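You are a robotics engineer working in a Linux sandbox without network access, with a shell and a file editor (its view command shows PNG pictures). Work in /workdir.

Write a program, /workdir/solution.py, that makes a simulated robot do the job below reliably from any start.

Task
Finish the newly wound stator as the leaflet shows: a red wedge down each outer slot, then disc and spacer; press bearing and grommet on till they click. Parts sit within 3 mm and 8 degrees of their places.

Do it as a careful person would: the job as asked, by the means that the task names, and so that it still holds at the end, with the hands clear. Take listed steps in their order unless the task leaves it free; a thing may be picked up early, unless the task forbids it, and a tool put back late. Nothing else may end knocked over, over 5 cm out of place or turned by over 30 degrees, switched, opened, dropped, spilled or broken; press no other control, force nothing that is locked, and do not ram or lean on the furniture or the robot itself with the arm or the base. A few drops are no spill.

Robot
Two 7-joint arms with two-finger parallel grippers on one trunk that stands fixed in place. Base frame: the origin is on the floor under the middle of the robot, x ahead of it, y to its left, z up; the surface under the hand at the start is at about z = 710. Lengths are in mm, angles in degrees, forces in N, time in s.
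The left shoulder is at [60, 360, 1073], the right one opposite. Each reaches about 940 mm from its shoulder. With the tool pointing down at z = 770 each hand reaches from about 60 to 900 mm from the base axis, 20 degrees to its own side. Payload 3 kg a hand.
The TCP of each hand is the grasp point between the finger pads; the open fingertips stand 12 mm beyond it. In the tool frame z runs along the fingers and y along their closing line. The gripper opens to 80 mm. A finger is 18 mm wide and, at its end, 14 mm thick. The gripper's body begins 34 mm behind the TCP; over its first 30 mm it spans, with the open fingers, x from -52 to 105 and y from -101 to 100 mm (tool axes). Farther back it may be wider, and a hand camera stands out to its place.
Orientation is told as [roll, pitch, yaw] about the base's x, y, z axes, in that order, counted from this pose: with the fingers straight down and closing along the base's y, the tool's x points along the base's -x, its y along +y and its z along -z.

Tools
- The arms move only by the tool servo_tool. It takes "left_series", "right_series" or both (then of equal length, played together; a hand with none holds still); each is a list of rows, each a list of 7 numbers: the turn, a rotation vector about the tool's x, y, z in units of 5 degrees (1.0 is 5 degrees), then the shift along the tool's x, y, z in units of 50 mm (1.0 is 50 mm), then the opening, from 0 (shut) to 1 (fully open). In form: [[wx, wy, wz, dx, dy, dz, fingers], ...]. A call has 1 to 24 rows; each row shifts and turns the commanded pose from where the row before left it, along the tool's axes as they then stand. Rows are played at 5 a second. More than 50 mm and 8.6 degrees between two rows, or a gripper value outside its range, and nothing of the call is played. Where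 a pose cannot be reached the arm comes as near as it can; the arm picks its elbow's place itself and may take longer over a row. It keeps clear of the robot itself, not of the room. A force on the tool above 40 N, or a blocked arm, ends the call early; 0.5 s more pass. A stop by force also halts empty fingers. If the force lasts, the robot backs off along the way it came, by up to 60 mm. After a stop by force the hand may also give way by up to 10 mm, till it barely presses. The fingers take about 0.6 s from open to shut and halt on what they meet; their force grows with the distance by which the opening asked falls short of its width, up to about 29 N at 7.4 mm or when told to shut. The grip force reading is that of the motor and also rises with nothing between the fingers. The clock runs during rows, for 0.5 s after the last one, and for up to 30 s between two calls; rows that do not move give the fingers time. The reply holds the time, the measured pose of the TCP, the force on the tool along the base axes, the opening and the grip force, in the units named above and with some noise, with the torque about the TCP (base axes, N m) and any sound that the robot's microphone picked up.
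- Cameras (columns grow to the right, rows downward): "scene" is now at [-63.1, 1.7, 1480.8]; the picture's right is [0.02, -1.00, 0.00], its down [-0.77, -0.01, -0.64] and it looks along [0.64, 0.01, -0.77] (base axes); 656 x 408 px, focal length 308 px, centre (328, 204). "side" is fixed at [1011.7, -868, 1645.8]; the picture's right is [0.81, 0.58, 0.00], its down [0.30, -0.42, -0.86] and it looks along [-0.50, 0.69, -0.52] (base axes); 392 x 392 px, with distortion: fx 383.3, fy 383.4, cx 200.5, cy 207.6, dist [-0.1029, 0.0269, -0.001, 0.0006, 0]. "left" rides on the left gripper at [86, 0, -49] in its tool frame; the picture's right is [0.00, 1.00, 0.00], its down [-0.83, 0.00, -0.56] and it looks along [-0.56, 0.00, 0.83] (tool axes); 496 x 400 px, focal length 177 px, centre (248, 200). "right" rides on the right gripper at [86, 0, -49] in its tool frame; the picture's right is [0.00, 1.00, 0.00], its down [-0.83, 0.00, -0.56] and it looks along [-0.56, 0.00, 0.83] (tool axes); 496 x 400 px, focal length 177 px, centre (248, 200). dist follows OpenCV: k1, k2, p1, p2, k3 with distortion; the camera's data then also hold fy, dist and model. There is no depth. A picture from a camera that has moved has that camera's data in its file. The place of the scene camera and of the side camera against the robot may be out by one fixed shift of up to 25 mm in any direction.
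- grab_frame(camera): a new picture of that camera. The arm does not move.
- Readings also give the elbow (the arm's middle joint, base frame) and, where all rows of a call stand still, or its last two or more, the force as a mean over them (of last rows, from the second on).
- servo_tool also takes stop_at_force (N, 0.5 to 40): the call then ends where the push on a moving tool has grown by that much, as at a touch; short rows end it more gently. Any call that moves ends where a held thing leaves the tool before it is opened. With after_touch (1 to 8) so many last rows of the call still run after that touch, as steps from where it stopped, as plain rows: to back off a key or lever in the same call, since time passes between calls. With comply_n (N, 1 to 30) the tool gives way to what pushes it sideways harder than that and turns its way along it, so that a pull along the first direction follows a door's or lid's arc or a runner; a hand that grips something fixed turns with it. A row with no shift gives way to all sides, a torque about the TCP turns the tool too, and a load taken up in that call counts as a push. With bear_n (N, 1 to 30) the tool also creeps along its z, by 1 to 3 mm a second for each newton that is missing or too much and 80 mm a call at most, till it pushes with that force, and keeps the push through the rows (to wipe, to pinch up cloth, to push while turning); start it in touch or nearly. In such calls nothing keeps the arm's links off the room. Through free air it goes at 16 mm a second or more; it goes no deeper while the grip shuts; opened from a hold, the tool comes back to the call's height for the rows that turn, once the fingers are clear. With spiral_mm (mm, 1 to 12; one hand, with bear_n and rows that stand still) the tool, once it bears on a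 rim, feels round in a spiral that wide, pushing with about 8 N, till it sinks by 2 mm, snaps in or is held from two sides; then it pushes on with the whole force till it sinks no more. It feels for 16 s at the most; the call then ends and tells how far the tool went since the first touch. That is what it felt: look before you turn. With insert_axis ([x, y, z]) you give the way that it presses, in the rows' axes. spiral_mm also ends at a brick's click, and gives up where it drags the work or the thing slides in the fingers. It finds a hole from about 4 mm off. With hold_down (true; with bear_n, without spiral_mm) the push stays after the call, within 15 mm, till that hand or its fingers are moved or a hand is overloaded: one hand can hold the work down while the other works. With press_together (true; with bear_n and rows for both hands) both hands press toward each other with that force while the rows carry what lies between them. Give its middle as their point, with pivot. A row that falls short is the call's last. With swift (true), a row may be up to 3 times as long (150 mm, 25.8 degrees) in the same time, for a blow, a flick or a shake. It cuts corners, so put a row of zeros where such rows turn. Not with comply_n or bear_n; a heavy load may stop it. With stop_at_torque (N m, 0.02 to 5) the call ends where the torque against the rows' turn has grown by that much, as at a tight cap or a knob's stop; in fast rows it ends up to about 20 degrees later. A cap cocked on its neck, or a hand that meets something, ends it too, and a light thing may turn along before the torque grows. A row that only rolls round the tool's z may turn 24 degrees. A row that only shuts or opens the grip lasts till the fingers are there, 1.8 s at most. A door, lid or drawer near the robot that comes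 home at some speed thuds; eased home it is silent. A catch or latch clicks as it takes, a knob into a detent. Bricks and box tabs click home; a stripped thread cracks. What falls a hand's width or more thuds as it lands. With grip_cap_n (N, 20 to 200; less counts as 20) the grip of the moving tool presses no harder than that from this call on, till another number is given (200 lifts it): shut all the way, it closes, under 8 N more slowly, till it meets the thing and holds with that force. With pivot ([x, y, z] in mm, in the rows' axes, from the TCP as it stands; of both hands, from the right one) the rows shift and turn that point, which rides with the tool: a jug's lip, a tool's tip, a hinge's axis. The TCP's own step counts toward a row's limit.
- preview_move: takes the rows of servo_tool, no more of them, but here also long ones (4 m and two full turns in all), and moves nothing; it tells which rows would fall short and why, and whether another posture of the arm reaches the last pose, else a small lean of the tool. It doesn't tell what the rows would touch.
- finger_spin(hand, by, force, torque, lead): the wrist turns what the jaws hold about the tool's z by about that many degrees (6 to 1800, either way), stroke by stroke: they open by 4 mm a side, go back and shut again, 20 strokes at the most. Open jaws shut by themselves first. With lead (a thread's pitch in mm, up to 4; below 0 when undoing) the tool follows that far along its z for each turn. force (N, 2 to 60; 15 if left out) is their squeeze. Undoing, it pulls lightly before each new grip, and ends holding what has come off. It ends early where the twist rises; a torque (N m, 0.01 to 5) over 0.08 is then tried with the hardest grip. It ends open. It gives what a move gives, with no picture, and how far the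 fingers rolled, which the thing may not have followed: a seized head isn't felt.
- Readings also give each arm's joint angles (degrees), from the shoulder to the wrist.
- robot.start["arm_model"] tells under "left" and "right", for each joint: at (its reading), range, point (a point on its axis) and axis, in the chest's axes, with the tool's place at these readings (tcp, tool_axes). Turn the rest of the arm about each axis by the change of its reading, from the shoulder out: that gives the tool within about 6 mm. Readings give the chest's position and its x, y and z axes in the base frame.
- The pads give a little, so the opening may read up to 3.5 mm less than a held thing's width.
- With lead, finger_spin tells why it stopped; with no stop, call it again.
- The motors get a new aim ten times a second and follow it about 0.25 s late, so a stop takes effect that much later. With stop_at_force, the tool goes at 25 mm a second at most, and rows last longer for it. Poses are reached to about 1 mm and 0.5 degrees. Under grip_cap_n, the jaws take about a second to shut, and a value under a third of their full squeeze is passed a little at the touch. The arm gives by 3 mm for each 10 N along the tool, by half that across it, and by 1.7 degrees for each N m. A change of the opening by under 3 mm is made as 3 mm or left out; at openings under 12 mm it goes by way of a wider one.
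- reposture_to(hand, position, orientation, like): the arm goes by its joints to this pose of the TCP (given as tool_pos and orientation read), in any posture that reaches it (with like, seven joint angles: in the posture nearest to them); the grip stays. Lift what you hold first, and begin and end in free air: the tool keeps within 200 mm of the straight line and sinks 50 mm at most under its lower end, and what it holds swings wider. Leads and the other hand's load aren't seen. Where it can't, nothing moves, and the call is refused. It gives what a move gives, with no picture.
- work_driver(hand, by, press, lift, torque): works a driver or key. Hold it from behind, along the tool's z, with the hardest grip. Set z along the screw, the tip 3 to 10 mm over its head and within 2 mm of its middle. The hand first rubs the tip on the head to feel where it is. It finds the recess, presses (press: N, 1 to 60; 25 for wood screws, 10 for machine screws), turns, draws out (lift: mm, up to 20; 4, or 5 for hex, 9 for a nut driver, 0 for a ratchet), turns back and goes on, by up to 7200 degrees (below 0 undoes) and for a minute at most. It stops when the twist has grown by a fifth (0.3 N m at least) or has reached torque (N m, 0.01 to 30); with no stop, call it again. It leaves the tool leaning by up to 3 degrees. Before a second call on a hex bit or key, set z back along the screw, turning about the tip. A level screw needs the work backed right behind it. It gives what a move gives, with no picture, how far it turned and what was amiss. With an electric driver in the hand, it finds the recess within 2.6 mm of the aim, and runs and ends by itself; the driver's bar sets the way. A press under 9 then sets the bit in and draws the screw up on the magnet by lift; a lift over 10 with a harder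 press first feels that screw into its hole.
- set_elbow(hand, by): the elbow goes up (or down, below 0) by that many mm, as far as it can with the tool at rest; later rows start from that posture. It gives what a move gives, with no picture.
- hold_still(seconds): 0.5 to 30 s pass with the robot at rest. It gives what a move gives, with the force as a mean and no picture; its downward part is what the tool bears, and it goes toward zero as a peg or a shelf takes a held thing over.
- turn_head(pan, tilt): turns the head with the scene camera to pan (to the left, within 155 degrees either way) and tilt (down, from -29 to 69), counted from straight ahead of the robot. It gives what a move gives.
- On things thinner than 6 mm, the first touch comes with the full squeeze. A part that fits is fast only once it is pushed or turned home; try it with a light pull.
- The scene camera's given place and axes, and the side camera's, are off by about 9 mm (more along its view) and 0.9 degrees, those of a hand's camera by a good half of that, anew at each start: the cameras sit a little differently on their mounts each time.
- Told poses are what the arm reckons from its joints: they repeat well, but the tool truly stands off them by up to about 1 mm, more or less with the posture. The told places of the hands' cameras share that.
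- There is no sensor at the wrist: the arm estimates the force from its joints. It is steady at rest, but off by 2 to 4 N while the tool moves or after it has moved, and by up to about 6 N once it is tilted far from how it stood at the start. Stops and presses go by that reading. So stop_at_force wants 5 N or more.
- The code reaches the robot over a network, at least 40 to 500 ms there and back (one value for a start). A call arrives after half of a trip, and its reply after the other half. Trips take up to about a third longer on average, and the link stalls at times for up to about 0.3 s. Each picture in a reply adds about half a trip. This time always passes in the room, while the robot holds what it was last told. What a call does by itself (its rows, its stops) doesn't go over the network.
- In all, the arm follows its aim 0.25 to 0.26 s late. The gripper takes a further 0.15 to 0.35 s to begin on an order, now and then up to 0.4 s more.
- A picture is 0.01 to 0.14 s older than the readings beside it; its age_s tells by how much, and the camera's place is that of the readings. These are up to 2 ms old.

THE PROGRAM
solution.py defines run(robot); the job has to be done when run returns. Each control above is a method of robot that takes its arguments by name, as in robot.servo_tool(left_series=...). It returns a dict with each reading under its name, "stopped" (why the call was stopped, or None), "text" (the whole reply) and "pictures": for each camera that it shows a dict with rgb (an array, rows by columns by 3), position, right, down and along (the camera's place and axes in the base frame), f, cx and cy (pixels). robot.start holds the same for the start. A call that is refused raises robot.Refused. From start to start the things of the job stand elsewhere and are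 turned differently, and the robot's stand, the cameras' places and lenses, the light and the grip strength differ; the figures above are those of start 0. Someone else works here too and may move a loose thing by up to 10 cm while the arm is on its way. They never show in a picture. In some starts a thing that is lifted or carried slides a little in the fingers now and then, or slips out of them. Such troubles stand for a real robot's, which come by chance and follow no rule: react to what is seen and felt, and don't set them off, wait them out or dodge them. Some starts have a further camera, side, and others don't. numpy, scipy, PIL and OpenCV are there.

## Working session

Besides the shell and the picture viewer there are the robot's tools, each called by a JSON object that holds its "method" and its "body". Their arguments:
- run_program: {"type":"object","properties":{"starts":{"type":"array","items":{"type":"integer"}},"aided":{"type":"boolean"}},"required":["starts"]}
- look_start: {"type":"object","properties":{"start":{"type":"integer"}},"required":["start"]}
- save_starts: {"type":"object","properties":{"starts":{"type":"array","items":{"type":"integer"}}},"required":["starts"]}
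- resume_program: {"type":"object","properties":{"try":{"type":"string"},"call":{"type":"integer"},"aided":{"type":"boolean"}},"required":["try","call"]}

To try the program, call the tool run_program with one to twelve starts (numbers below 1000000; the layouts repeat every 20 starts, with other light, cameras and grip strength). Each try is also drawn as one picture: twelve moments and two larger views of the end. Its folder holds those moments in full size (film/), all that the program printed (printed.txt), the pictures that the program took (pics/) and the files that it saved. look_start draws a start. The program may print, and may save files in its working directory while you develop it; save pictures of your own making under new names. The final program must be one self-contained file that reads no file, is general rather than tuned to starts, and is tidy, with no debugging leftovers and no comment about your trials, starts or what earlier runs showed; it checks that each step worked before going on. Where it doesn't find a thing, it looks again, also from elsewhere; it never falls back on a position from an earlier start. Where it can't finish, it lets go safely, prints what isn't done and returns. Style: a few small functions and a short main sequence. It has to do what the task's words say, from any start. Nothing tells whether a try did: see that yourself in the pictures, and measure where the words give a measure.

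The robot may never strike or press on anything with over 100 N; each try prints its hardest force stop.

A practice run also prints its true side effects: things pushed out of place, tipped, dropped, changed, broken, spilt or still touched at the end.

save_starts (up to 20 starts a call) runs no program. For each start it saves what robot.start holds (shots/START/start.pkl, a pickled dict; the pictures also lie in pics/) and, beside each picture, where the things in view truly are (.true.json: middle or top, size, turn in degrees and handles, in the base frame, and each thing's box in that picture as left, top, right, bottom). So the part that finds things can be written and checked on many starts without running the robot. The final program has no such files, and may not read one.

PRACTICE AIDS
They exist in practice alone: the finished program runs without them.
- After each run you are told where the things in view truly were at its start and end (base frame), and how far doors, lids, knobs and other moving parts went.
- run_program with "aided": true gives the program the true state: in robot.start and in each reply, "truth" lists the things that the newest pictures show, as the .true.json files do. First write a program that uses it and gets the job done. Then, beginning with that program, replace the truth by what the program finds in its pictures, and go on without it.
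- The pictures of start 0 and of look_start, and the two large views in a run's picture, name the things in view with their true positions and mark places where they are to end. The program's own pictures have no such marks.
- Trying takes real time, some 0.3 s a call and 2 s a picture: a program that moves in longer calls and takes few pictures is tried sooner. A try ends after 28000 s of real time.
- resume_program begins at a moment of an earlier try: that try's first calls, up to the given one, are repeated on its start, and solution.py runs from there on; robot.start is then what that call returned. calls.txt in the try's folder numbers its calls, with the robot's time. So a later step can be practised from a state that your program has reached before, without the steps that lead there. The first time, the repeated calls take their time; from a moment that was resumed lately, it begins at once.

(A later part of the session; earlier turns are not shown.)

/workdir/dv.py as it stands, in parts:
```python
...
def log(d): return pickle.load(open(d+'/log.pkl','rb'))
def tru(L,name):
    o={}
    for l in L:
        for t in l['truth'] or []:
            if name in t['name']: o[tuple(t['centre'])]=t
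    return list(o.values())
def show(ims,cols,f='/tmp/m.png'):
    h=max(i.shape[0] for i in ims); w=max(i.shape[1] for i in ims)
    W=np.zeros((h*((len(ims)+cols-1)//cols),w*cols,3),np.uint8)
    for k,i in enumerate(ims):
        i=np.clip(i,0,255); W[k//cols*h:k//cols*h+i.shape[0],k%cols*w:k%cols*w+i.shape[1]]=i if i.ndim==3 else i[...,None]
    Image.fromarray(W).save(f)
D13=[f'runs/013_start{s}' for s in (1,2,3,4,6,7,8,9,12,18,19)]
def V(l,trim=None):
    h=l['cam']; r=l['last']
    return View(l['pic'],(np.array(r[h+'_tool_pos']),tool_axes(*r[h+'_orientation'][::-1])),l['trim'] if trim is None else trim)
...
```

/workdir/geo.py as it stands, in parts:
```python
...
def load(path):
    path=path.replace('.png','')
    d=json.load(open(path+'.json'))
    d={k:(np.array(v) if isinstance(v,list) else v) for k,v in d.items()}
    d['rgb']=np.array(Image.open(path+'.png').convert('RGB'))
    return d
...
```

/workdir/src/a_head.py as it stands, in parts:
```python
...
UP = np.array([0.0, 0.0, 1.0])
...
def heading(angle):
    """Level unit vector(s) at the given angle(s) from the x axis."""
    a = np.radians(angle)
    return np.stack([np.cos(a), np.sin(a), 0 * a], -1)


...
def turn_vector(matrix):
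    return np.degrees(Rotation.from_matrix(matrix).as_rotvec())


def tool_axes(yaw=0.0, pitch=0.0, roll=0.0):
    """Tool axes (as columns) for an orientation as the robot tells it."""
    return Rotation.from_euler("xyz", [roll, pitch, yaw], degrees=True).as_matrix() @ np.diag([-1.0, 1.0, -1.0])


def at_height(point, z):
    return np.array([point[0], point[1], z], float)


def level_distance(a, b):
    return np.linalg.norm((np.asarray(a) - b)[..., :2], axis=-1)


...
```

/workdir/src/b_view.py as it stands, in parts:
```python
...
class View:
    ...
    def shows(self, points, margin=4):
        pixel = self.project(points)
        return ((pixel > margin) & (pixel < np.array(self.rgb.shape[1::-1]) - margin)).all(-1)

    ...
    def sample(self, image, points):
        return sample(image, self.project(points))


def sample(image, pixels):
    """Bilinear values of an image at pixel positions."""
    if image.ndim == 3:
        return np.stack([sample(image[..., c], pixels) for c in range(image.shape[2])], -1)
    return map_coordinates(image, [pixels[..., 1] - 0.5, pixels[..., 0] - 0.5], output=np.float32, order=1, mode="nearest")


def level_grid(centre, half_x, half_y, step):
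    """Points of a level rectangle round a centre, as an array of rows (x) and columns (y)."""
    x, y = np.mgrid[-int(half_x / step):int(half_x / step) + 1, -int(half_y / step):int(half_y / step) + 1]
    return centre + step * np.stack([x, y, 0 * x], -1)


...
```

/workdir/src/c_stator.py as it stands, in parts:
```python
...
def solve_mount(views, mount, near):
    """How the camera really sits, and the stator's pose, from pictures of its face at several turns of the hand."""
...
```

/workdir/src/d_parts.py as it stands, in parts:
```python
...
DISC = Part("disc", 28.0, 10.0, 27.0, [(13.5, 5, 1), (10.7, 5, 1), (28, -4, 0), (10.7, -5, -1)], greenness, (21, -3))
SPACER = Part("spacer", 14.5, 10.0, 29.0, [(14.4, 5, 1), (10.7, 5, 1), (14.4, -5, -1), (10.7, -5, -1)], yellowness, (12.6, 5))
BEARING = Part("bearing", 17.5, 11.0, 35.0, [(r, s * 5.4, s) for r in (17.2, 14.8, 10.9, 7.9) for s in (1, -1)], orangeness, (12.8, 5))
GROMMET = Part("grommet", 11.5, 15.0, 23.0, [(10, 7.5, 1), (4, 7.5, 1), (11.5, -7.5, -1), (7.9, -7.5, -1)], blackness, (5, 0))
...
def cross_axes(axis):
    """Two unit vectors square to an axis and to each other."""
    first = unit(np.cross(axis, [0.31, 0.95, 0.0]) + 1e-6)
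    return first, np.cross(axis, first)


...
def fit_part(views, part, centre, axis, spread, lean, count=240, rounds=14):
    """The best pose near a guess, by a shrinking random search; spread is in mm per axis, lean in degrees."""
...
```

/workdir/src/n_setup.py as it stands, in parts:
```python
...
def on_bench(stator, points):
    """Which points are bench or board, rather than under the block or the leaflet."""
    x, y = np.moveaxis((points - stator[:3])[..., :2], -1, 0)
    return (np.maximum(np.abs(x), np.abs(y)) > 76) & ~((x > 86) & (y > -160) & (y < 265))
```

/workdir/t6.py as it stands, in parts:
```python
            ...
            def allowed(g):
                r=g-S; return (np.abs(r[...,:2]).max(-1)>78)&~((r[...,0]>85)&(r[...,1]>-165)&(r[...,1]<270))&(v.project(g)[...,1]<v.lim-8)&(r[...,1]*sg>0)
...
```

```bash
cd /workdir; cat src/f_wedge.py src/o_wedges.py src/z_main.py dev_tail.py dv.py build.sh
```

```text
# ---------------------------------------------------------------- seeing wedges

def wedge_corners(centre, axes, low=-17.0, high=17.0):
    """Corners of a wedge between two stations of its length; the axes are width, thickness, length."""
    stations = [low, *(s for s in (-14, 14) if low < s < high), high]
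    taper = np.interp(stations, [-17, -14, 14, 17], [0.63, 1, 1, 0.63])
    local = [(4 * t * a, t * b, s) for s, t in zip(stations, taper) for a in (-1, 1) for b in (-1, 1)]
    return centre + np.array(local) @ axes.T


def standing(yaw):
    """Axes of an upright wedge whose width lies along the given heading."""
    return np.stack([heading(yaw), heading(yaw + 90), UP], 1)


def outline_distance(view, corners, pixels):
    """Signed pixel distance from the outline of a convex body."""
    lines = ConvexHull(view.project(corners)).equations
    return (pixels @ lines[:, :2].T + lines[:, 2]).max(1)


def fit_red(views, shape, slack, window=None, border=4):
    """Fit a red convex body, shape(x) -> corners, with x within about its slack. Gives x and the match (0 to 1).

    Only pixels round window(x) count, if that is given."""
    window = window or shape
    x, count = np.zeros(len(slack)), len(slack)
    for _ in range(2):
        patches = []
        for view in views:
            pixel = view.project(window(x))
            low = np.clip(pixel.min(0) - border, 0, np.array(view.rgb.shape[1::-1]) - 3).astype(int)
            high = np.clip(pixel.max(0) + border + 1, low + 3, view.rgb.shape[1::-1]).astype(int)
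            rows, cols = np.mgrid[low[1]:high[1], low[0]:high[0]].reshape(2, -1)
            pixels = np.stack([cols, rows], 1) + 0.5
            near = outline_distance(view, window(x), pixels) < border
            if near.sum() < 12:
                return x, 0.0
            patches.append((view, pixels[near], np.maximum(redness(view.rgb[rows[near], cols[near]].astype(float)), 0)))
        seen = np.concatenate([red for _, _, red in patches])

        def drawn(x):
            return np.concatenate([expit(-outline_distance(v, shape(x), p) / 0.45) for v, p, _ in patches])

        fit = least_squares(lambda p: np.r_[p[count] * drawn(p[:count]) - seen, 0.1 * p[:count] / slack], np.r_[x, 0.5])
        x = fit.x[:count]
    match = np.corrcoef(drawn(x), seen + 1e-6 * np.arange(len(seen)) / len(seen))[0, 1]
    return x, match * min(1.0, fit.x[count] / 0.2)


def fit_racked(views, guess, yaw):
    """Middle and axes of a wedge that stands in a rack near the guess, or None."""
    guess = at_height(guess, BOARD + 17)

    def pose(x):
        return guess + x[:3], standing(yaw) @ turn([x[3], x[4], 0])

    x, match = fit_red(views, lambda x: wedge_corners(*pose(x), low=-5), [4, 4, 0.3, 1, 0.7])
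    DEV.append(('rack',round(match,2),x[2:])) #DEV
    return pose(x) if match > 0.7 else None


def spot_racked(views, near, allowed):
    """Middles of the wedges that stand in a rack round a point."""
    grid = level_grid(at_height(near, BOARD + 17), 150, 180, 1.0)
    votes = [np.mean([view.sample(np.maximum(redness(view.rgb.astype(np.float32)), 0), grid + h * UP)
                      for h in (-2, 2, 6, 10, 14)], 0) * view.shows(grid) for view in views]
    votes = cv2.GaussianBlur(np.min(votes, 0), (0, 0), 1) * allowed(grid)
    tops = np.argwhere((votes >= cv2.dilate(votes, np.ones((25, 25)))) & (votes > 0.08))
    found = [fit_racked(views, grid[i], 0.0) for i in sorted(map(tuple, tops), key=lambda i: -votes[i])[:12]]
    return [pose[0] for pose in found if pose]


def fit_tip(view, tip, axes, sliding):
    """Where the lower end of a held wedge really is, or None if it can't be made out.

    One picture doesn't give the depth, so the end is sought across the wedge and along one more direction."""
    stations, across = np.arange(-14.0, 8, 0.25), np.arange(-1.0, 1.1, 0.5)
    strip = tip + stations[:, None, None] * axes[:, 2] + across[:, None] * axes[:, 1]
    run = np.cumsum(redness(view.sample(view.rgb, strip)).max(1)[::-1] - 0.15)[::-1]
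    rough = stations[np.argmax(run)]
    basis = np.stack([axes[:, 1], sliding], 1)
    gain = np.ptp(view.project(np.array([tip, tip + axes[:, 2]]))[:, 1]) / np.diff(view.project(np.array([tip - sliding, tip]))[:, 1])[0]
    best = (0.6, None)
    for start in {0.0, gain * (rough + 2) if rough < -6 else 0.0}:
        centre = tip + 17 * axes[:, 2] + start * sliding
        x, match = fit_red([view], lambda x: wedge_corners(centre + basis @ x, axes), [2, 2],
                           window=lambda x: wedge_corners(centre + basis @ x, axes, high=-9))
        DEV.append(('held',round(match,2))) #DEV
        if match > best[0]:
            best = match, centre + basis @ x - 17 * axes[:, 2]
    return best[1]


def seated_height(view, slot, axes):
    """How far a wedge in the slot stands above its seat, or None if none shows there."""
    stations = np.arange(10.0, 45, 0.5)
    strip = slot + stations[:, None, None] * UP + np.arange(-1.5, 1.6, 0.5)[:, None] * axes[:, 1]
    run = np.cumsum(redness(view.sample(view.rgb, strip)).max(1) - 0.2)
    if run.max() < 0.8:
        return None
    rise = max(0.0, stations[np.argmax(run)] - 19)
    x, match = fit_red([view], lambda x: wedge_corners(slot + axes @ [0, x[0], rise + x[1]], axes, low=1 - rise), [1, 2],
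                       window=lambda x: wedge_corners(slot + axes @ [0, x[0], rise + x[1]], axes, low=10))
    DEV.append(('seat',round(match,2),x.round(1))) #DEV
    return rise + x[1] if match > 0.5 else None

# ---------------------------------------------------------------- wedges

SLOT_RADIUS = 62.0


def survey_rack(hand):
    """The wedges in the rack on this hand's side, nearest to the stator first, and the heading of their width."""
    centre = hand.stator[:3]
    for ahead in (10, -60, 70):
        views = []
        for side in (250, 170):
            hand.travel(at_height(centre + [ahead, hand.sign * side, 0], 880), tool_axes())
            views.append(hand.look())
        found = spot_racked(views, centre + [ahead - 40, hand.sign * 210, 0],
                            lambda p: on_bench(hand.stator, p) & (hand.sign * (p - centre)[..., 1] > 0))
        if found:
            found.sort(key=lambda p: hand.sign * p[1])
            dx, dy = hand.sign * (found[-1] - found[0])[:2]
            return found, np.degrees(np.arctan2(-dx, dy)) if len(found) > 1 else 0.0
    return [], 0.0


def take_wedge(hand, guess, yaw, pitch):
    """Draw a wedge from the rack. Gives its lower end and its axes in the tool's frame, or None.

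    The hand leans, so that it can hold the wedge deep and still pass the shaft."""
    axes, reach = tool_axes(yaw, pitch), 13.5 * UP + 7 * np.sign(pitch) * heading(yaw)
    outward = np.sign(guess[1] - hand.stator[1]) * heading(yaw + 90)
    hand.opening = 16
    hand.travel(guess + reach + 50 * UP + 60 * outward, axes, over=850)
    views = [hand.look()]
    hand.move(guess + reach + 35 * UP, axes)
    seen = fit_racked(views + [hand.look()], guess, yaw)
    if seen is None:
        return None
    wedge, lean = seen
    hand.settle(-axes.T @ reach, wedge + 10 * lean[:, 2] + 10 * UP, axes, (0.7, 0.4))
    if not hand.move(at_height(hand.pos, wedge[2] + reach[2]), axes, stride=5, stop_at_force=8):
        hand.move(hand.pos + 40 * UP)
        return None
    hand.grip(0)
    tip = hand.axes.T @ (wedge - 17 * lean[:, 2] - hand.pos) * [1, 0, 1]
    gripped = 0.5 < hand.width < 3.5
    hand.robot.note('take',wedge,'red wedge',hand,hand.width,DEV,np.array(hand.reading[hand.side+'_joint angles']).round()) #DEV
    if not gripped:
        hand.grip(16)
    hand.move(hand.pos + 18 * UP, axes, stride=6)
    return (tip, axes.T @ standing(yaw)) if gripped else None


def slot_pose(hand, angle):
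    """Mouth of the slot at this angle of the stator, and the heading of its width."""
    return hand.stator[:3] + SLOT_RADIUS * heading(angle + hand.stator[5]), angle + hand.stator[5] - 90 * np.sign(angle)


def set_wedge(hand, angle, tip, wedge_axes):
    """Guide the held wedge into a slot and let it slide home. False if it left the fingers on the way."""
    from_above = wedge_axes[0, 2] > 0
    for outward, sideways in ((0, 0), (0, 0), (0.5, 1.2), (0.5, -1.2), (-0.6, 0), (0.2, 2.4), (0.2, -2.4), (1.2, 0)):
        mouth, yaw = slot_pose(hand, angle)
        axes = standing(yaw) @ wedge_axes.T
        hand.travel(mouth + 25 * UP - axes @ tip, axes, over=850)
        if hand.width < 0.5:
            return False
        view = hand.look()
        measure_stator(hand, view)
        seen = fit_tip(view, hand.pos + hand.axes @ tip, hand.axes @ wedge_axes, heading(yaw) if from_above else UP)
        if seen is not None:
            hand.robot.note('  slid %s'%(wedge_axes.T@(hand.axes.T @ (seen - hand.pos)-tip)),seen+17*UP,'red wedge',hand,DEV,frame=standing(yaw)) #DEV
            tip = hand.axes.T @ (seen - hand.pos)
        mouth, yaw = slot_pose(hand, angle)
        axes = standing(yaw) @ wedge_axes.T
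        mouth += outward * unit(mouth - hand.stator[:3]) + sideways * heading(yaw)
        hand.move(mouth + 8 * UP - axes @ tip, axes, stride=20)
        hand.settle(tip, mouth + 8 * UP, axes, (0.4, 0.3))
        through = hand.move(at_height(hand.pos, mouth[2] + 22.5), axes, stride=1.5, stop_at_force=5)
        depth = mouth[2] - (hand.pos + hand.axes @ tip)[2]
        hand.robot.say('  slot',angle,'depth %.1f'%depth,through,standing(yaw).T@(hand.pos + hand.axes @ tip-mouth),hand.stator[[0,1,2,5]],DEV,np.array(hand.reading[hand.side+'_joint angles']).round()) #DEV
        if depth > 4:
            hand.grip(14)
            hand.move(hand.pos + 40 * UP, axes, stride=15)
            hand.look() #DEV
            hand.robot.note('  done',mouth-UP,'red wedge',hand,frame=standing(yaw)) #DEV
            return True
    raise Unfinished("a wedge does not go into its slot")


def run(robot):
    robot=Dev(robot) #DEV
    left, right = Hand(robot, "left"), Hand(robot, "right")
    try:
        left.park()
        near = find_stator(right)
        racks={}
        for hand in (right, left):
            calibrate(hand, near)
            racks[hand.sign] = survey_rack(hand); DEV.clear()
            hand.park()
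        for hand,side,pitch,angles in ((left,-1,-30,(15,45,75)),(right,1,-30,(15,45,75)),(right,-1,30,(105,135,165)),(left,1,30,(105,135,165))):
            rack, yaw = racks[side]
            for angle in angles:
                held = take_wedge(hand, rack.pop(0), yaw, pitch)
                if held is None or not set_wedge(hand, side * angle, *held): robot.say('LOST',DEV)
            hand.park()
    except Exception as e:
        import traceback; robot.say(traceback.format_exc())
    finally:
        robot.save() #DEV


import pickle
np.set_printoptions(suppress=True,precision=1,linewidth=250)
class Dev:
    def __init__(s,r): s.r=r; s.L=[]; s.last=r.start; s.Refused=r.Refused; s.start=r.start; s.truth=r.start.get('truth'); s.n=0; s.f=open('notes.txt','w'); s.C=[]
    def __getattr__(s,k):
        f=getattr(s.r,k)
        def g(**kw):
            r=f(**kw); s.last=r; s.n+=1
            if k=='grab_frame': s.truth=r.get('truth')
            else: s.C.append((s.n,k,{a:b for a,b in kw.items() if 'series' not in a},{a:b for a,b in r.items() if a not in('pictures','truth')}))
            x=[l for l in r['text'].split('\n') if any(w in l for w in ('sound','click','thud','crack','heard','left the','short','microphone'))]
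            if x: s.say('#%d'%s.n,x)
            return r
        return g
    def say(s,*x):
        print(*[' '.join(' '.join(map(str,e)) for e in y) if y is DEV else y for y in x],file=s.f,flush=True)
        if any(y is DEV for y in x): DEV.clear()
    def log(s,h): s.L.append(dict(cam=h.side,pic=s.last['pictures'][h.side],last={k:v for k,v in h.reading.items() if k not in('pictures','truth')},truth=s.truth,trim=h.mount,stator=h.stator,n=s.n))
    def note(s,tag,p,name,h,*x,frame=np.eye(3)):
        T=[t for t in s.truth or [] if name in t['name'] and 'board' not in t['name']]; o=''
        if T and p is not None: t=min(T,key=lambda t:np.linalg.norm(t['centre']-p)); o='true-seen %s tilt %s'%((t['centre']-p)@frame,t['tilt'])
        s.say(tag,'#%d/%d'%(s.n,len(s.L)-1),p,o,*x)
    def save(s): pickle.dump(s.L,open('log.pkl','wb')); pickle.dump(s.C,open('calls.pkl','wb'))
import glob,pickle,time,numpy as np
from PIL import Image
np.set_printoptions(suppress=True,precision=2,linewidth=200)
for _f in sorted(glob.glob('/workdir/src/[a-z]_*.py')): exec(compile(open(_f).read(),_f,'exec'))
def log(d): return pickle.load(open(d+'/log.pkl','rb'))
def tru(L,name):
    o={}
    for l in L:
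        for t in l['truth'] or []:
            if name in t['name']: o[tuple(t['centre'])]=t
    return list(o.values())
def show(ims,cols,f='/tmp/m.png'):
    h=max(i.shape[0] for i in ims); w=max(i.shape[1] for i in ims)
    W=np.zeros((h*((len(ims)+cols-1)//cols),w*cols,3),np.uint8)
    for k,i in enumerate(ims):
        i=np.clip(i,0,255); W[k//cols*h:k//cols*h+i.shape[0],k%cols*w:k%cols*w+i.shape[1]]=i if i.ndim==3 else i[...,None]
    Image.fromarray(W).save(f)
D13=[f'runs/013_start{s}' for s in (1,2,3,4,6,7,8,9,12,18,19)]
def V(l,trim=None):
    h=l['cam']; r=l['last']
    return View(l['pic'],(np.array(r[h+'_tool_pos']),tool_axes(*r[h+'_orientation'][::-1])),l['trim'] if trim is None else trim)
def crop(v,p,half=45,k=4):
    u=v.project(p).astype(int)
    im=np.pad(v.rgb,((200,200),(200,200),(0,0)))[u[1]+200-half:u[1]+200+half,u[0]+200-half:u[0]+200+half]
    return cv2.resize(im,None,fx=k,fy=k,interpolation=cv2.INTER_CUBIC)
#!/bin/bash
# build.sh dev [extra.py] | final
if [ "$1" = dev ]; then cat src/[a-z]_*.py dev_tail.py $2 > solution.py; else cat src/[a-z]_*.py | grep -v '#DEV' | cat -s > /tmp/s.py; python tidy.py /tmp/s.py solution.py; fi
python -m py_compile solution.py
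```

```bash
cd /workdir; ls runs/018_start4 runs/018_start4/film; grep -n "stopped" runs/018_start22/calls.txt | head; python - <<'E'
import pickle
for s in (22,4):
    C=pickle.load(open(f'runs/018_start{s}/calls.pkl','rb'))
    for n,k,kw,r in C:
        if r['stopped'] and 'touch' not in str(r['stopped']): print(s,n,k,kw,str(r['stopped'])[:200])
print(C[-3][3]['text'])
E
```

```text
runs/018_start4:
calls.pkl
calls.txt
film
film.png
log.pkl
notes.txt
pics
printed.txt
solution.py

runs/018_start4/film:
00_0s.png
01_20s.png
02_39s.png
03_58s.png
04_78s.png
05_94s.png
06_112s.png
07_135s.png
08_164s.png
09_196s.png
10_231s.png
11_264s.png
22 28 servo_tool {'stop_at_force': 5} stopped in row 9 (left hand): the force on the tool changed by as much as was asked; the commanded pose now lies on the row's line, as far along as the tool got
22 39 servo_tool {'bear_n': 8, 'spiral_mm': 3} stopped in row 2 (left hand): the force on the tool passed its limit at 40 N (the readings are from after the stop); the commanded pose is now the measured one
22 51 servo_tool {'stop_at_force': 5} stopped in row 12 (left hand): the force on the tool changed by as much as was asked; the commanded pose now lies on the row's line, as far along as the tool got
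22 59 servo_tool {'bear_n': 8, 'spiral_mm': 3} stopped in row 2 (left hand): it sank and bears again, or is held from two sides; the commanded pose is now the measured one
22 87 servo_tool {'stop_at_force': 5} stopped in row 7 (right hand): the force on the tool changed by as much as was asked; the commanded pose now lies on the row's line, as far along as the tool got
22 103 servo_tool {'bear_n': 8, 'spiral_mm': 3} stopped in row 2 (right hand): it sank and bears again, or is held from two sides; the commanded pose is now the measured one
22 110 servo_tool {'stop_at_force': 6} stopped in row 22 (right hand): the force on the tool changed by as much as was asked; the commanded pose now lies on the row's line, as far along as the tool got
22 132 servo_tool {'stop_at_force': 5} stopped in row 12 (right hand): the force on the tool changed by as much as was asked; the commanded pose now lies on the row's line, as far along as the tool got
22 143 servo_tool {'bear_n': 8, 'spiral_mm': 3} stopped in row 2 (right hand): it sank and bears again, or is held from two sides; the commanded pose is now the measured one
22 150 servo_tool {'stop_at_force': 6} stopped in row 7 (right hand): the force on the tool changed by as much as was asked; the commanded pose now lies on the row's line, as far along as the tool got
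4 28 servo_tool {'stop_at_force': 5} stopped in row 8 (left hand): the force on the tool changed by as much as was asked; the commanded pose now lies on the row's line, as far along as the tool got
4 42 servo_tool {'bear_n': 8, 'spiral_mm': 3} stopped in row 2 (left hand): it sank and bears again, or is held from two sides; the commanded pose is now the measured one
4 54 servo_tool {'stop_at_force': 5} stopped in row 9 (left hand): the force on the tool changed by as much as was asked; the commanded pose now lies on the row's line, as far along as the tool got
4 63 servo_tool {'stop_at_force': 8} stopped in row 8 (left hand): the force on the tool changed by as much as was asked; the commanded pose now lies on the row's line, as far along as the tool got
4 67 servo_tool {'bear_n': 8, 'spiral_mm': 3} stopped in row 2 (left hand): it sank and bears again, or is held from two sides; the commanded pose is now the measured one
4 95 servo_tool {'stop_at_force': 5} stopped in row 11 (right hand): the force on the tool changed by as much as was asked; the commanded pose now lies on the row's line, as far along as the tool got
4 105 servo_tool {'bear_n': 8, 'spiral_mm': 3} stopped in row 2 (right hand): it sank and bears again, or is held from two sides; the commanded pose is now the measured one
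4 112 servo_tool {'stop_at_force': 6} stopped in row 22 (right hand): the force on the tool changed by as much as was asked; the commanded pose now lies on the row's line, as far along as the tool got
4 134 servo_tool {'stop_at_force': 5} stopped in row 15 (right hand): the force on the tool changed by as much as was asked; the commanded pose now lies on the row's line, as far along as the tool got
4 149 servo_tool {'bear_n': 8, 'spiral_mm': 3} stopped in row 2 (right hand): it sank and bears again, or is held from two sides; the commanded pose is now the measured one
4 156 servo_tool {'stop_at_force': 6} stopped in row 7 (right hand): the force on the tool changed by as much as was asked; the commanded pose now lies on the row's line, as far along as the tool got
time_s: 258.6
left_tool_pos: [539.4, 560.3, 1000.2]
left_orientation: [0.0, 0.0, 0.0]
left_force: [1.0, -1.1, 0.7]
left_mean force: [1.01, -1.03, 0.73]
left_wrist_torque: [0.14, 0.02, -0.07]
left_grip_width: 41.2
left_finger_force: 0.0
left_joint angles: [-13.4, 0.3, -9.2, 129.4, 0.0, 50.4, -22.6]
left_elbow: [138.0, 391.9, 1389.0]
right_tool_pos: [515.6, 1.0, 854.2]
right_orientation: [-0.1, 0.1, 0.0]
right_force: [-6.6, -3.9, 22.9]
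right_mean force: [-6.59, -4.36, 24.29]
right_wrist_torque: [-0.17, 0.14, -0.05]
right_grip_width: 0.0
right_finger_force: 26.4
right_joint angles: [25.5, 24.9, 12.8, 120.3, -9.3, 35.8, 44.7]
right_elbow: [238.1, -254.9, 1326.0]
right joints allow a turn about the tool's z of: [120.0, -280.0]
chest position: [-0.6, -0.1, 1073.1]
chest axes: [[1.0, 0.0, 0.0005], [0.0, 1.0, 0.0001], [-0.0005, -0.0001, 1.0]]
head pan, tilt: [3.7, 53.1]
heard: snap
```

View /workdir/start0/pics/000_scene.png

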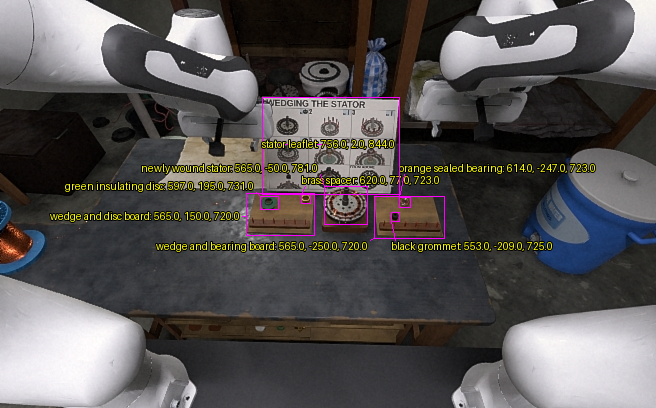

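```bash
cd /workdir; ls exp; python - <<'E'
from dv import *
L=log(D13[0])
for i,l in enumerate(L):
    h=l['cam']; r=l['last']; print(i,h,np.array(r[h+'_tool_pos']).round(),np.array(r[h+'_orientation']).round(),end=' | ')
print()
import json
for s in range(20):
    T={}
    for f in glob.glob(f'shots/{s}/pics/*.true.json')+glob.glob(f'shots/{s}/*.true.json'):
        J=json.load(open(f)); J=J if isinstance(J,list) else J['things']
        for t in J: T.setdefault(t['name'],t)
    st=np.array(T['newly wound stator']['centre'])*[1,1,0]
    print(s,st[:2],*['%s %s t%s'%(n.split()[-1][:3],(np.array(T[n]['centre'])-st).astype(int),T[n].get('tilt')) for n in T if any(k in n for k in('disc','spacer','bearing','grommet')) and 'board' not in n])
E
```

```text
e10.py
e11.py
e2.py
e3.py
e4.py
e5.py
e6.py
e7.py
e8.py
e9.py
x1.py
x2.py
0 right [500.   0. 960.] [-0.  0. -0.] | 1 right [530.  99. 884.] [-0.  0.  0.] | 2 right [520.  87. 865.] [  0.   0. -70.] | 3 right [532.  52. 876.] [  0.  30. -69.] | 4 right [533. 147. 875.] [ 1. 30. 70.] | 5 right [520. 114. 864.] [-0.  0. 70.] | 6 right [500. 100. 891.] [  0. -15.  -0.] | 7 right [526. -50. 879.] [0. 0. 1.] | 8 right [ 525. -150.  880.] [-0. -0. -0.] | 9 right [463. -21. 782.] [0. 0. 0.] | 10 right [ 463. -116.  782.] [-0. -0. -0.] | 11 right [ 500. -209.  813.] [-0.  0.  0.] | 12 right [ 501. -254.  812.] [ 0. -0. 20.] | 13 right [588. -89. 812.] [ 0. -0.  0.] | 14 right [ 586. -135.  812.] [ 0. -0. 20.] | 15 left [530.  99. 885.] [0. 0. 0.] | 16 left [521.  86. 866.] [  0.   0. -70.] | 17 left [532.  54. 875.] [ -0.  30. -70.] | 18 left [532. 146. 874.] [-0. 30. 70.] | 19 left [520. 114. 864.] [ 0. -0. 70.] | 20 left [500. 100. 890.] [ -0. -15.  -0.] | 21 left [525. 250. 880.] [-0.  0. -0.] | 22 left [525. 350. 881.] [ 0. -0.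  0.] | 23 left [464. 220. 783.] [ 0. -0.  0.] | 24 left [463. 317. 782.] [0. 0. 0.] | 25 left [538. 344. 812.] [0. 0. 0.] | 26 left [537. 390. 812.] [ -0.  -0. -20.] | 27 left [532. 226. 812.] [ 0.  0. -0.] | 28 left [530. 271. 812.] [  0.  -0. -20.] | 
0 [565. -50.] dis [ 32 245 731] t0 spa [ 55 127 723] t0 bea [  49 -197  723] t0 gro [ -12 -159  725] t0
1 [515. 100.] dis [ 32 245 731] t0 spa [ 26 126 723] t0 bea [  -4 -309  721] t19 gro [  82 -190  721] t22
2 [565.   0.] dis [ 32 245 731] t0 spa [ 16 154 723] t0 bea [  58 -157  723] t0 gro [  41 -263  725] t0
3 [515. 100.] dis [ 24 247 731] t0 spa [ 22 129 723] t0 bea [ -92 -292  720] t17 gro [ -92 -235  721] t23
4 [515.   0.] dis [ 32 245 731] t0 spa [-15 106 723] t0 bea [   9 -199  723] t0 gro [  31 -121  725] t0
5 [515. 100.] dis [ 25 249 731] t0 spa [ 55 134 723] t0 bea [  43 -111  723] t0 gro [   3 -199  725] t0
6 [565. -50.] dis [ 32 245 731] t0 spa [ -2 147 723] t0 bea [   4 -167  723] t0 gro [ 115 -207  717] t180
7 [515.  50.] dis [ 32 245 731] t0 spa [ 32 150 723] t0 bea [   1 -290  723] t0 gro [ 117 -255  717] t180
8 [515.  50.] dis [ 32 245 731] t0 spa [ 62 138 723] t0 bea [   1 -197  723] t0 gro [  90 -272  717] t0
9 [515.   0.] dis [ 32 245 731] t0 spa [-15 122 723] t0 bea [  12 -291  723] t0 gro [  -1 -222  725] t0
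10 [515. 100.] dis [ 32 245 731] t0 spa [-10 104 723] t0 bea [  33 -239  723] t0 gro [  -1 -105  725] t0
11 [515.   0.] dis [ 27 243 731] t0 spa [ -1 135 723] t0 bea [  41 -112  723] t0 gro [  -5 -282  725] t0Traceback (most recent call last):
  File "<stdin>", line 12, in <module>
KeyError: 'newly wound stator'
```

```bash
cd /workdir; python - <<'E'
from dv import *
C={}
ims=[]
for d in D13:
    L=log(d); 
    near=np.array(tru(L,'newly')[0]['centre'],float)
    m={}
    for h,idx in (('right',range(1,7)),('left',range(15,21))):
        l=L[idx[0]]; r=l['last']; A=tool_axes(*r[h+'_orientation'][::-1]); p=l['pic']
        m0=np.r_[A.T@(p['position']-np.array(r[h+'_tool_pos'])),turn_vector(A.T@np.stack([p['right'],p['down'],p['along']],1))]
        vs=[V(L[i],m0) for i in idx]
        m[h]=solve_mount(vs,m0,at_height(near,768))
    C[d]=m
    st=m['right'][1][:3]*[1,1,0]
    print(d,[(n[:3],(np.array(t['centre'])-st).round().tolist(),t['tilt']) for n in('sealed','grommet') for t in tru(L,n)[:1]])
pickle.dump(C,open('cal13.pkl','wb'))
for d in D13[::2]+[D13[-2],D13[5],D13[1]]:
    L=log(d); ims.append(L[8]['pic']['rgb'])
show(ims,3)
E
```

```text
runs/013_start1 [('sea', [-4.0, -309.0, 721.0], 19), ('gro', [82.0, -190.0, 721.0], 22)]
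runs/013_start2 [('sea', [58.0, -158.0, 723.0], 0), ('gro', [41.0, -264.0, 725.0], 0)]
runs/013_start3 [('sea', [-92.0, -292.0, 720.0], 17), ('gro', [-92.0, -235.0, 721.0], 23)]
runs/013_start4 [('sea', [9.0, -199.0, 723.0], 0), ('gro', [31.0, -121.0, 725.0], 0)]
runs/013_start6 [('sea', [4.0, -167.0, 723.0], 0), ('gro', [115.0, -207.0, 717.0], 180)]
runs/013_start7 [('sea', [1.0, -289.0, 723.0], 0), ('gro', [117.0, -254.0, 717.0], 180)]
runs/013_start8 [('sea', [1.0, -197.0, 723.0], 0), ('gro', [90.0, -272.0, 717.0], 0)]
runs/013_start9 [('sea', [12.0, -291.0, 723.0], 0), ('gro', [-1.0, -222.0, 725.0], 0)]
runs/013_start12 [('sea', [2.0, -178.0, 723.0], 0), ('gro', [-89.0, -183.0, 722.0], 30)]
runs/013_start18 [('sea', [79.0, -217.0, 723.0], 0), ('gro', [-91.0, -115.0, 721.0], 24)]
runs/013_start19 [('sea', [76.0, -202.0, 722.0], 27), ('gro', [31.0, -100.0, 725.0], 0)]
```

View /tmp/m.png

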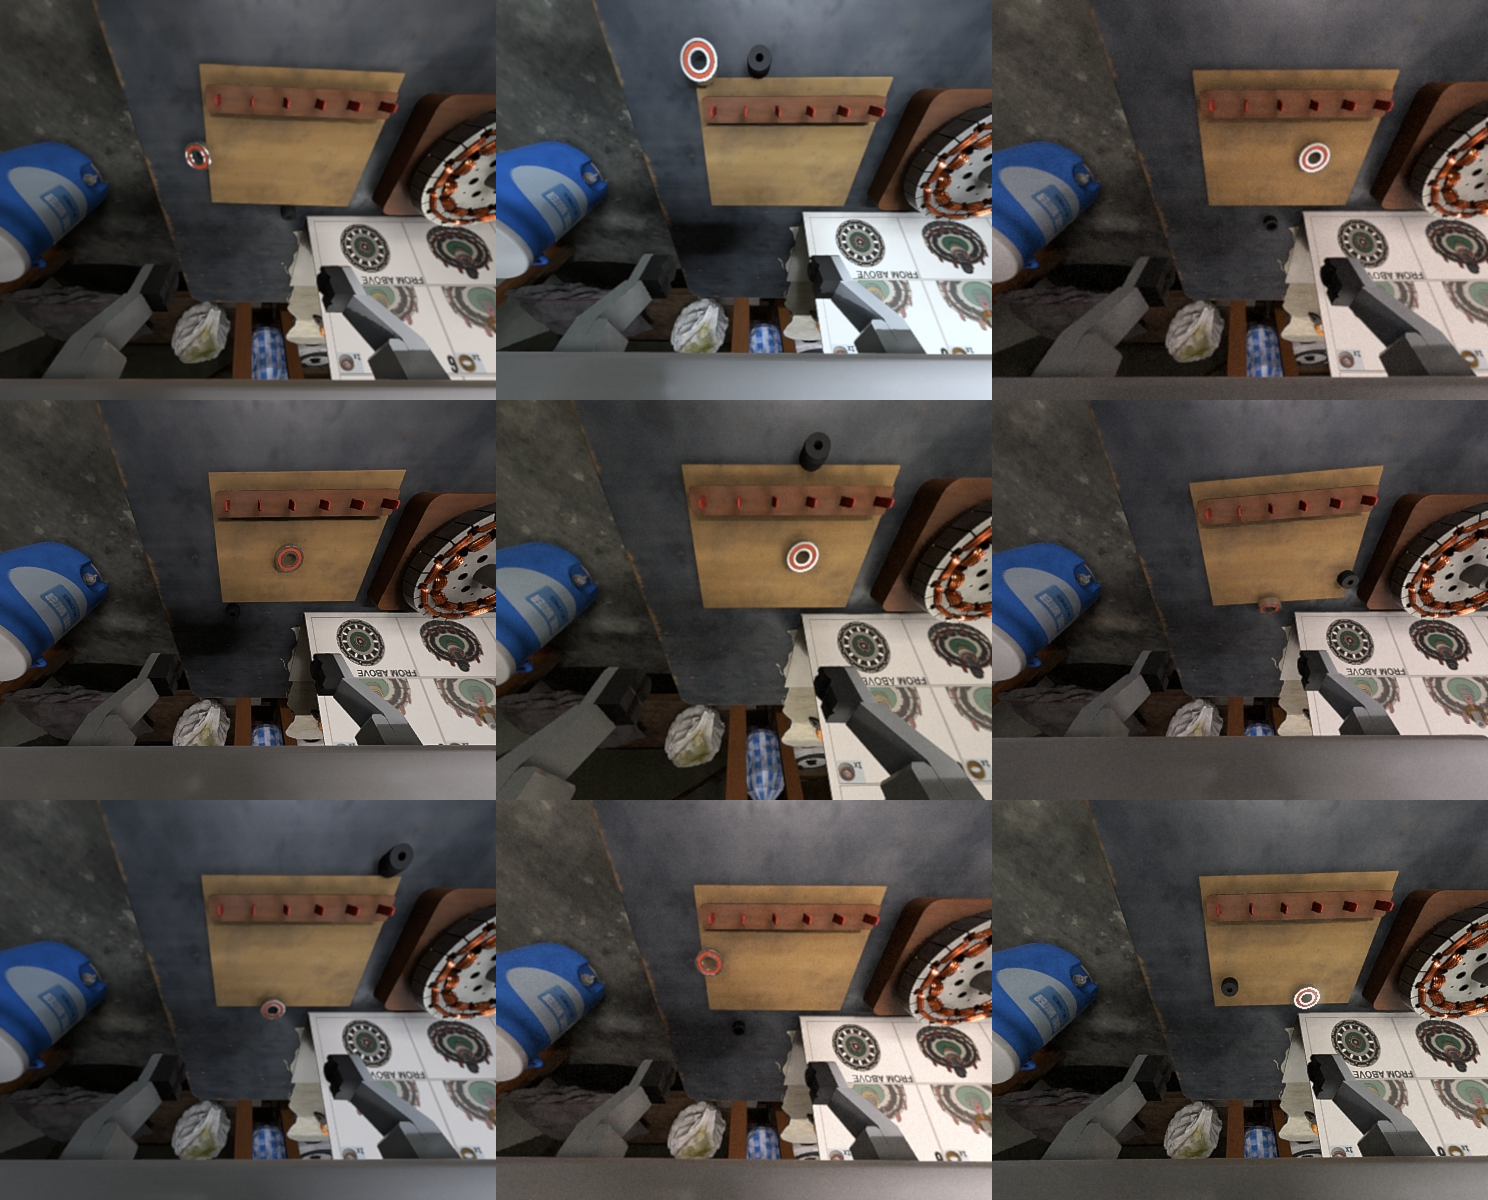

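```bash
cd /workdir; cat > src/e_find.py <<'E'


def own_colour(views, part, place):
    """The part's colour measure on the circle where it should show its own colour."""
    first, second = cross_axes(place.axis)
    angle = np.linspace(0, 2 * np.pi, 24, endpoint=False)[:, None]
    radius, height = part.band
    points = place.centre + height * abs(place.axis[2]) * UP + radius * (np.cos(angle) * first + np.sin(angle) * second)
    return np.median([part.colour(view.sample(view.rgb, points)) for view in views])


def colour_contrast(view, part, grid):
    """How much more of the part's colour each grid point has on a ring round it than on most sides farther out."""
    colour = part.colour(view.sample(view.rgb, grid))
    offset = level_grid(np.zeros(3), part.radius + 12, part.radius + 12, 1.5)
    r = np.linalg.norm(offset, axis=-1)
    band = np.abs(r - part.band[0]) < (5 if part is GROMMET else 2)
    sides = [(np.abs(r - part.radius - 8) < 3) & (offset @ heading(a) > 0.85 * r) for a in range(0, 360, 60)]
    inner, *outer = (cv2.filter2D(colour, -1, mask / mask.sum()) for mask in [band] + sides)
    return (inner - np.sort(outer, 0)[-2]) * view.shows(grid, 12)


def colour_spots(views, part, near, floors, allowed, count):
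    """The places round a point where all views agree best on a spot of the part's colour."""
    grids = np.array([level_grid(at_height(near, floor + part.height / 2 + part.band[1]), 170, 190, 1.5) for floor in floors])
    contrast = np.array([np.min([colour_contrast(view, part, grid) for view in views], 0) * allowed(grid) for grid in grids])
    best = contrast.max(0)
    tops = np.argwhere((best >= cv2.dilate(best, np.ones((17, 17)))) & (best > 0.01))
    tops = sorted(map(tuple, tops), key=lambda i: -best[i])[:count]
    return [(grids[(np.argmax(contrast[:, i, j]), i, j)] - part.band[1] * UP, best[i, j]) for i, j in tops]
E
cat > /tmp/t1.py <<'E'
from dv import *
C=pickle.load(open('cal13.pkl','rb'))
for d in D13:
    L=log(d); o=[]
    for part,h,idx in ((DISC,'left',(21,22)),(SPACER,'left',(21,22)),(BEARING,'right',(7,8)),(GROMMET,'right',(7,8))):
        m,st=C[d][h]; vs=[V(L[i],m) for i in idx]
        T=[t for t in tru(L,part.name) if 'board' not in t['name']][0]; c=np.array(T['centre'],float)
        t0=time.time()
        sp=colour_spots(vs,part,st[:3]+[0,200*(1 if h=='left' else -1),0],(710,714,718,726),lambda p:on_bench(st,p),6)
        k=[i for i,(p,s) in enumerate(sp) if np.linalg.norm(p-c)<15]
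        oth=[s for i,(p,s) in enumerate(sp) if i not in k]
        o.append('%s r%s %.2f/%.2f e%s'%(part.name[:3],k[:1],sp[k[0]][1] if k else 0,max(oth,default=0),(sp[k[0]][0]-c).round().astype(int) if k else ''))
    print(d[-3:],*o,'%.1f'%(time.time()-t0))
E
PYTHONPATH=. python /tmp/t1.py
```

```text
Traceback (most recent call last):
  File "/tmp/t1.py", line 1, in <module>
    from dv import *
  File "/workdir/dv.py", line 4, in <module>
    for _f in sorted(glob.glob('/workdir/src/[a-z]_*.py')): exec(compile(open(_f).read(),_f,'exec'))
                                                            ~~~~^^^^^^^^^^^^^^^^^^^^^^^^^^^^^^^^^^^^
  File "/workdir/src/a_head.py", line 7, in <module>
    import cv2
ModuleNotFoundError: No module named 'cv2'
```

```bash
cd /workdir; echo $PYTHONPATH; cat > py.sh <<'E'
#!/bin/bash
cd /workdir; PYTHONPATH=/workdir:$PYTHONPATH python "$@"
E
chmod +x py.sh; ./py.sh /tmp/t1.py
```

```text
rt1 dis r[0] 0.43/0.13 e[-1  1  0] spa r[0] 0.12/0.06 e[ 1  0 -4] bea r[0] 0.18/0.11 e[ 1 -4 -6] gro r[0] 0.32/0.29 e[-4 -1  4] 0.3
rt2 dis r[0] 0.42/0.11 e[1 1 0] spa r[0] 0.11/0.07 e[ 2 -2 -8] bea r[0] 0.17/0.11 e[ 5  4 -8] gro r[0] 0.54/0.32 e[-1  1  0] 0.3
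rt3 dis r[0] 0.36/0.09 e[-3 -1  0] spa r[0] 0.13/0.06 e[ 2 -1 -8] bea r[0] 0.33/0.11 e[-1  0  0] gro r[0] 0.45/0.27 e[ 2  0 -4] 0.3
rt4 dis r[0] 0.40/0.10 e[-2 -1  0] spa r[0] 0.13/0.11 e[ 1 -3 -8] bea r[0] 0.25/0.12 e[ 3  2 -8] gro r[0] 0.40/0.31 e[-1  0 -4] 0.3
rt6 dis r[0] 0.34/0.08 e[-2  1  0] spa r[0] 0.13/0.07 e[ 2 -3 -8] bea r[0] 0.20/0.10 e[ 1  3 -4] gro r[0] 0.40/0.26 e[-1  1  0] 0.4
rt7 dis r[0] 0.51/0.13 e[-2 -2  0] spa r[0] 0.11/0.06 e[ 4 -3 -8] bea r[0] 0.32/0.10 e[-1 -1  0] gro r[0] 0.36/0.24 e[ 1 -1  0] 0.4
rt8 dis r[0] 0.49/0.13 e[-1  0  0] spa r[0] 0.11/0.06 e[-1 -1 -4] bea r[0] 0.32/0.10 e[ 0  0 -4] gro r[] 0.00/0.30 e 0.4
rt9 dis r[0] 0.48/0.15 e[-1  3  0] spa r[0] 0.12/0.05 e[0 0 0] bea r[0] 0.34/0.10 e[-2  0  0] gro r[0] 0.54/0.26 e[ 2 -2 -8] 0.4
t12 dis r[0] 0.34/0.08 e[-2 -2  0] spa r[0] 0.13/0.08 e[ 1 -3 -8] bea r[0] 0.27/0.10 e[ 2  2 -4] gro r[0] 0.36/0.29 e[3 1 4] 0.3
t18 dis r[0] 0.35/0.07 e[-2  1  0] spa r[0] 0.13/0.07 e[ 1 -2 -8] bea r[0] 0.29/0.11 e[ 4  0 -4] gro r[0] 0.48/0.28 e[ 3 -3  0] 0.3
t19 dis r[0] 0.40/0.08 e[-5  1  0] spa r[0] 0.12/0.06 e[ 1  0 -4] bea r[0] 0.15/0.11 e[ 5  2 -6] gro r[] 0.00/0.27 e 0.3
```

```bash
cd /workdir; cat > /tmp/t2.py <<'E'
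from dv import *
C=pickle.load(open('cal13.pkl','rb'))
ims=[]
for d in ('runs/013_start8','runs/013_start19','runs/013_start1'):
    L=log(d); part=GROMMET
    m,st=C[d]['right']; vs=[V(L[i],m) for i in (7,8)]
    c=np.array([t for t in tru(L,part.name) if 'board' not in t['name']][0]['centre'],float)
    sp=colour_spots(vs,part,st[:3]+[0,-200,0],(710,714,718,726),lambda p:on_bench(st,p),8)
    print([((p-st[:3]*[1,1,0]).round().astype(int).tolist(),round(float(s),2)) for p,s in sp])
    g=level_grid(at_height(st[:3]+[0,-200,0],c[2]),170,190,1.5)
    for v in vs:
        im=v.sample(v.rgb,g)*v.shows(g)[...,None]; ims.append(im*1.6)
    cs=[colour_contrast(v,part,g) for v in vs]; i=np.unravel_index(np.argmin(level_distance(g,c)),g.shape[:2]); print([x[i] for x in cs])
    ims+= [x*500 for x in cs]
show(ims,4)
E
./py.sh /tmp/t2.py
```

```text
[([-56, -80, 734], 0.3), ([68, -140, 734], 0.28), ([57, -79, 734], 0.22), ([-50, -138, 726], 0.14), ([-48, -172, 722], 0.14), ([108, -166, 718], 0.13), ([66, -389, 726], 0.13), ([-45, -242, 722], 0.12)]
[np.float32(0.0048012733), np.float32(0.16910076)]
[([69, -154, 734], 0.27), ([-54, -82, 734], 0.25), ([32, -77, 734], 0.21), ([99, -167, 734], 0.2), ([68, -78, 734], 0.16), ([82, -63, 718], 0.15), ([64, -387, 718], 0.13), ([36, -101, 718], 0.13)]
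[np.float32(0.07123566), np.float32(0.11530316)]
[([78, -191, 726], 0.32), ([75, -156, 726], 0.29), ([81, -131, 718], 0.29), ([-50, -78, 734], 0.23), ([64, -389, 718], 0.21), ([66, -77, 734], 0.21), ([38, -77, 734], 0.2), ([108, -170, 726], 0.17)]
[np.float32(0.26433516), np.float32(0.29112196)]
```

View /tmp/m.png

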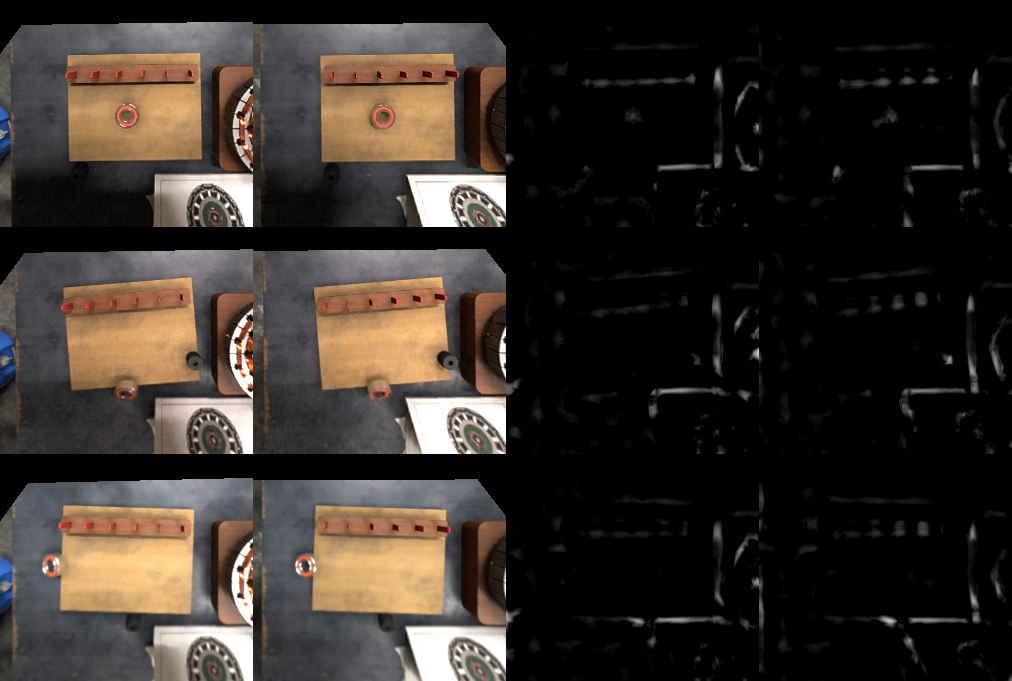

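```bash
cd /workdir; sed -i 's/np.min(\[colour_contrast(view, part, grid) for view in views\], 0)/np.mean([colour_contrast(view, part, grid) for view in views], 0)/; s/return (inner - np.sort(outer, 0)\[-2\]) \* view.shows(grid, 12)/return np.sqrt(np.maximum(inner - np.sort(outer, 0)[-2], 0)) * view.shows(grid, 12)/' src/e_find.py
cat > /tmp/t3.py <<'E'
from dv import *
import sys
C=pickle.load(open('cal13.pkl','rb'))
for d in D13:
    L=log(d)
    o=[]
    for part,h,idx in ((DISC,'left',(21,22)),(SPACER,'left',(21,22)),(BEARING,'right',(7,8)),(GROMMET,'right',(7,8))):
        m,st=C[d][h]; vs=[V(L[i],m) for i in idx]
        T=[t for t in tru(L,part.name) if 'board' not in t['name']][0]; c=np.array(T['centre'],float)
        t0=time.time()
        sp=colour_spots(vs,part,st[:3]+[0,200*(1 if h=='left' else -1),0],(710,714,718,726),lambda p:on_bench(st,p),14 if part is GROMMET else 4)
        R=[]
        for i,(p,s) in enumerate(sp):
            f=fit_part(vs,part,at_height(p,p[2]),UP,[4,4,4],8,count=150,rounds=9)
            R.append((f.score,i,np.linalg.norm(f.centre-c),own_colour(vs,part,f),f.centre-st[:3]*[1,1,0]))
        R.sort(key=lambda r:-r[0])
        t=[r for r in R if r[2]<15][:1]; f=[r for r in R if r[2]>=15][:1]
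        o.append('%s '%part.name[:3]+''.join('T#%d %.2f e%.0f c%.2f'%(r[1],r[0],r[2],r[3]) for r in t)+''.join(' F %.2f c%.2f'%(r[0],r[3]) for r in f)+' |')
    print(d[-3:],*o,'%.1f'%(time.time()-t0))
E
./py.sh /tmp/t3.py
```

```text
rt1 dis T#0 0.26 e2 c0.20 F 0.18 c0.00 | spa T#0 0.25 e2 c0.26 F 0.24 c0.45 | bea T#0 0.15 e4 c0.37 F 0.05 c0.18 | gro T#0 0.17 e1 c-1.84 F 0.40 c-1.94 | 1.7
rt2 dis T#0 0.22 e3 c0.20 F 0.25 c-0.01 | spa T#0 0.25 e3 c0.28 F 0.09 c0.16 | bea T#0 0.25 e2 c0.29 F 0.04 c0.17 | gro T#0 0.34 e2 c-1.87 F 0.36 c-2.52 | 1.6
rt3 dis T#0 0.21 e2 c0.14 F 0.30 c-0.07 | spa T#0 0.21 e3 c0.25 F 0.05 c0.28 | bea T#0 0.33 e3 c0.35 F 0.07 c-0.14 | gro T#0 0.31 e2 c-2.21 F 0.27 c-1.79 | 1.6
rt4 dis T#0 0.32 e2 c0.18 F 0.17 c-0.22 | spa T#0 0.28 e3 c0.26 F 0.31 c0.41 | bea T#0 0.23 e1 c0.36 F 0.03 c0.16 | gro T#0 0.27 e1 c-2.16 F 0.36 c-1.92 | 1.6
rt6 dis T#0 0.25 e2 c0.16 F 0.12 c-0.06 | spa T#0 0.26 e3 c0.29 F 0.12 c0.15 | bea T#0 0.24 e1 c0.40 F 0.04 c0.21 | gro T#0 0.24 e2 c-1.70 F 0.36 c-2.49 | 1.7
rt7 dis T#0 0.22 e3 c0.21 F 0.26 c-0.08 | spa T#0 0.26 e1 c0.23 F 0.09 c0.12 | bea T#0 0.14 e2 c0.41 F 0.06 c0.21 | gro T#0 0.20 e3 c-1.51 F 0.36 c-2.06 | 1.8
rt8 dis T#0 0.19 e3 c0.21 F 0.28 c-0.07 | spa T#0 0.25 e0 c0.24 F 0.06 c0.39 | bea T#0 0.17 e1 c0.40 F 0.23 c0.18 | gro T#9 0.16 e0 c-1.46 F 0.46 c-1.90 | 1.7
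rt9 dis T#0 0.22 e0 c0.21 F 0.19 c-0.45 | spa T#0 0.23 e1 c0.26 F 0.19 c0.49 | bea T#0 0.17 e1 c0.39 F 0.08 c0.18 | gro T#0 0.30 e1 c-1.86 F 0.40 c-1.85 | 1.7
t12 dis T#0 0.27 e2 c0.18 F 0.11 c0.00 | spa T#0 0.25 e1 c0.30 F 0.12 c0.17 | bea T#0 0.26 e2 c0.39 F 0.04 c-0.07 | gro T#0 0.30 e1 c-1.97 F 0.37 c-2.54 | 1.7
t18 dis T#0 0.26 e2 c0.15 F 0.05 c-0.11 | spa T#0 0.24 e2 c0.24 F 0.10 c0.15 | bea T#0 0.18 e1 c0.34 F 0.04 c0.17 | gro T#0 0.31 e1 c-2.05 F 0.38 c-1.98 | 1.6
t19 dis T#0 0.24 e2 c0.15 F 0.19 c-0.06 | spa T#0 0.27 e0 c0.24 F 0.08 c0.15 | bea T#0 0.08 e11 c0.08 F 0.05 c0.21 | gro T#4 0.29 e2 c-2.04 F 0.44 c-1.87 | 1.7
```

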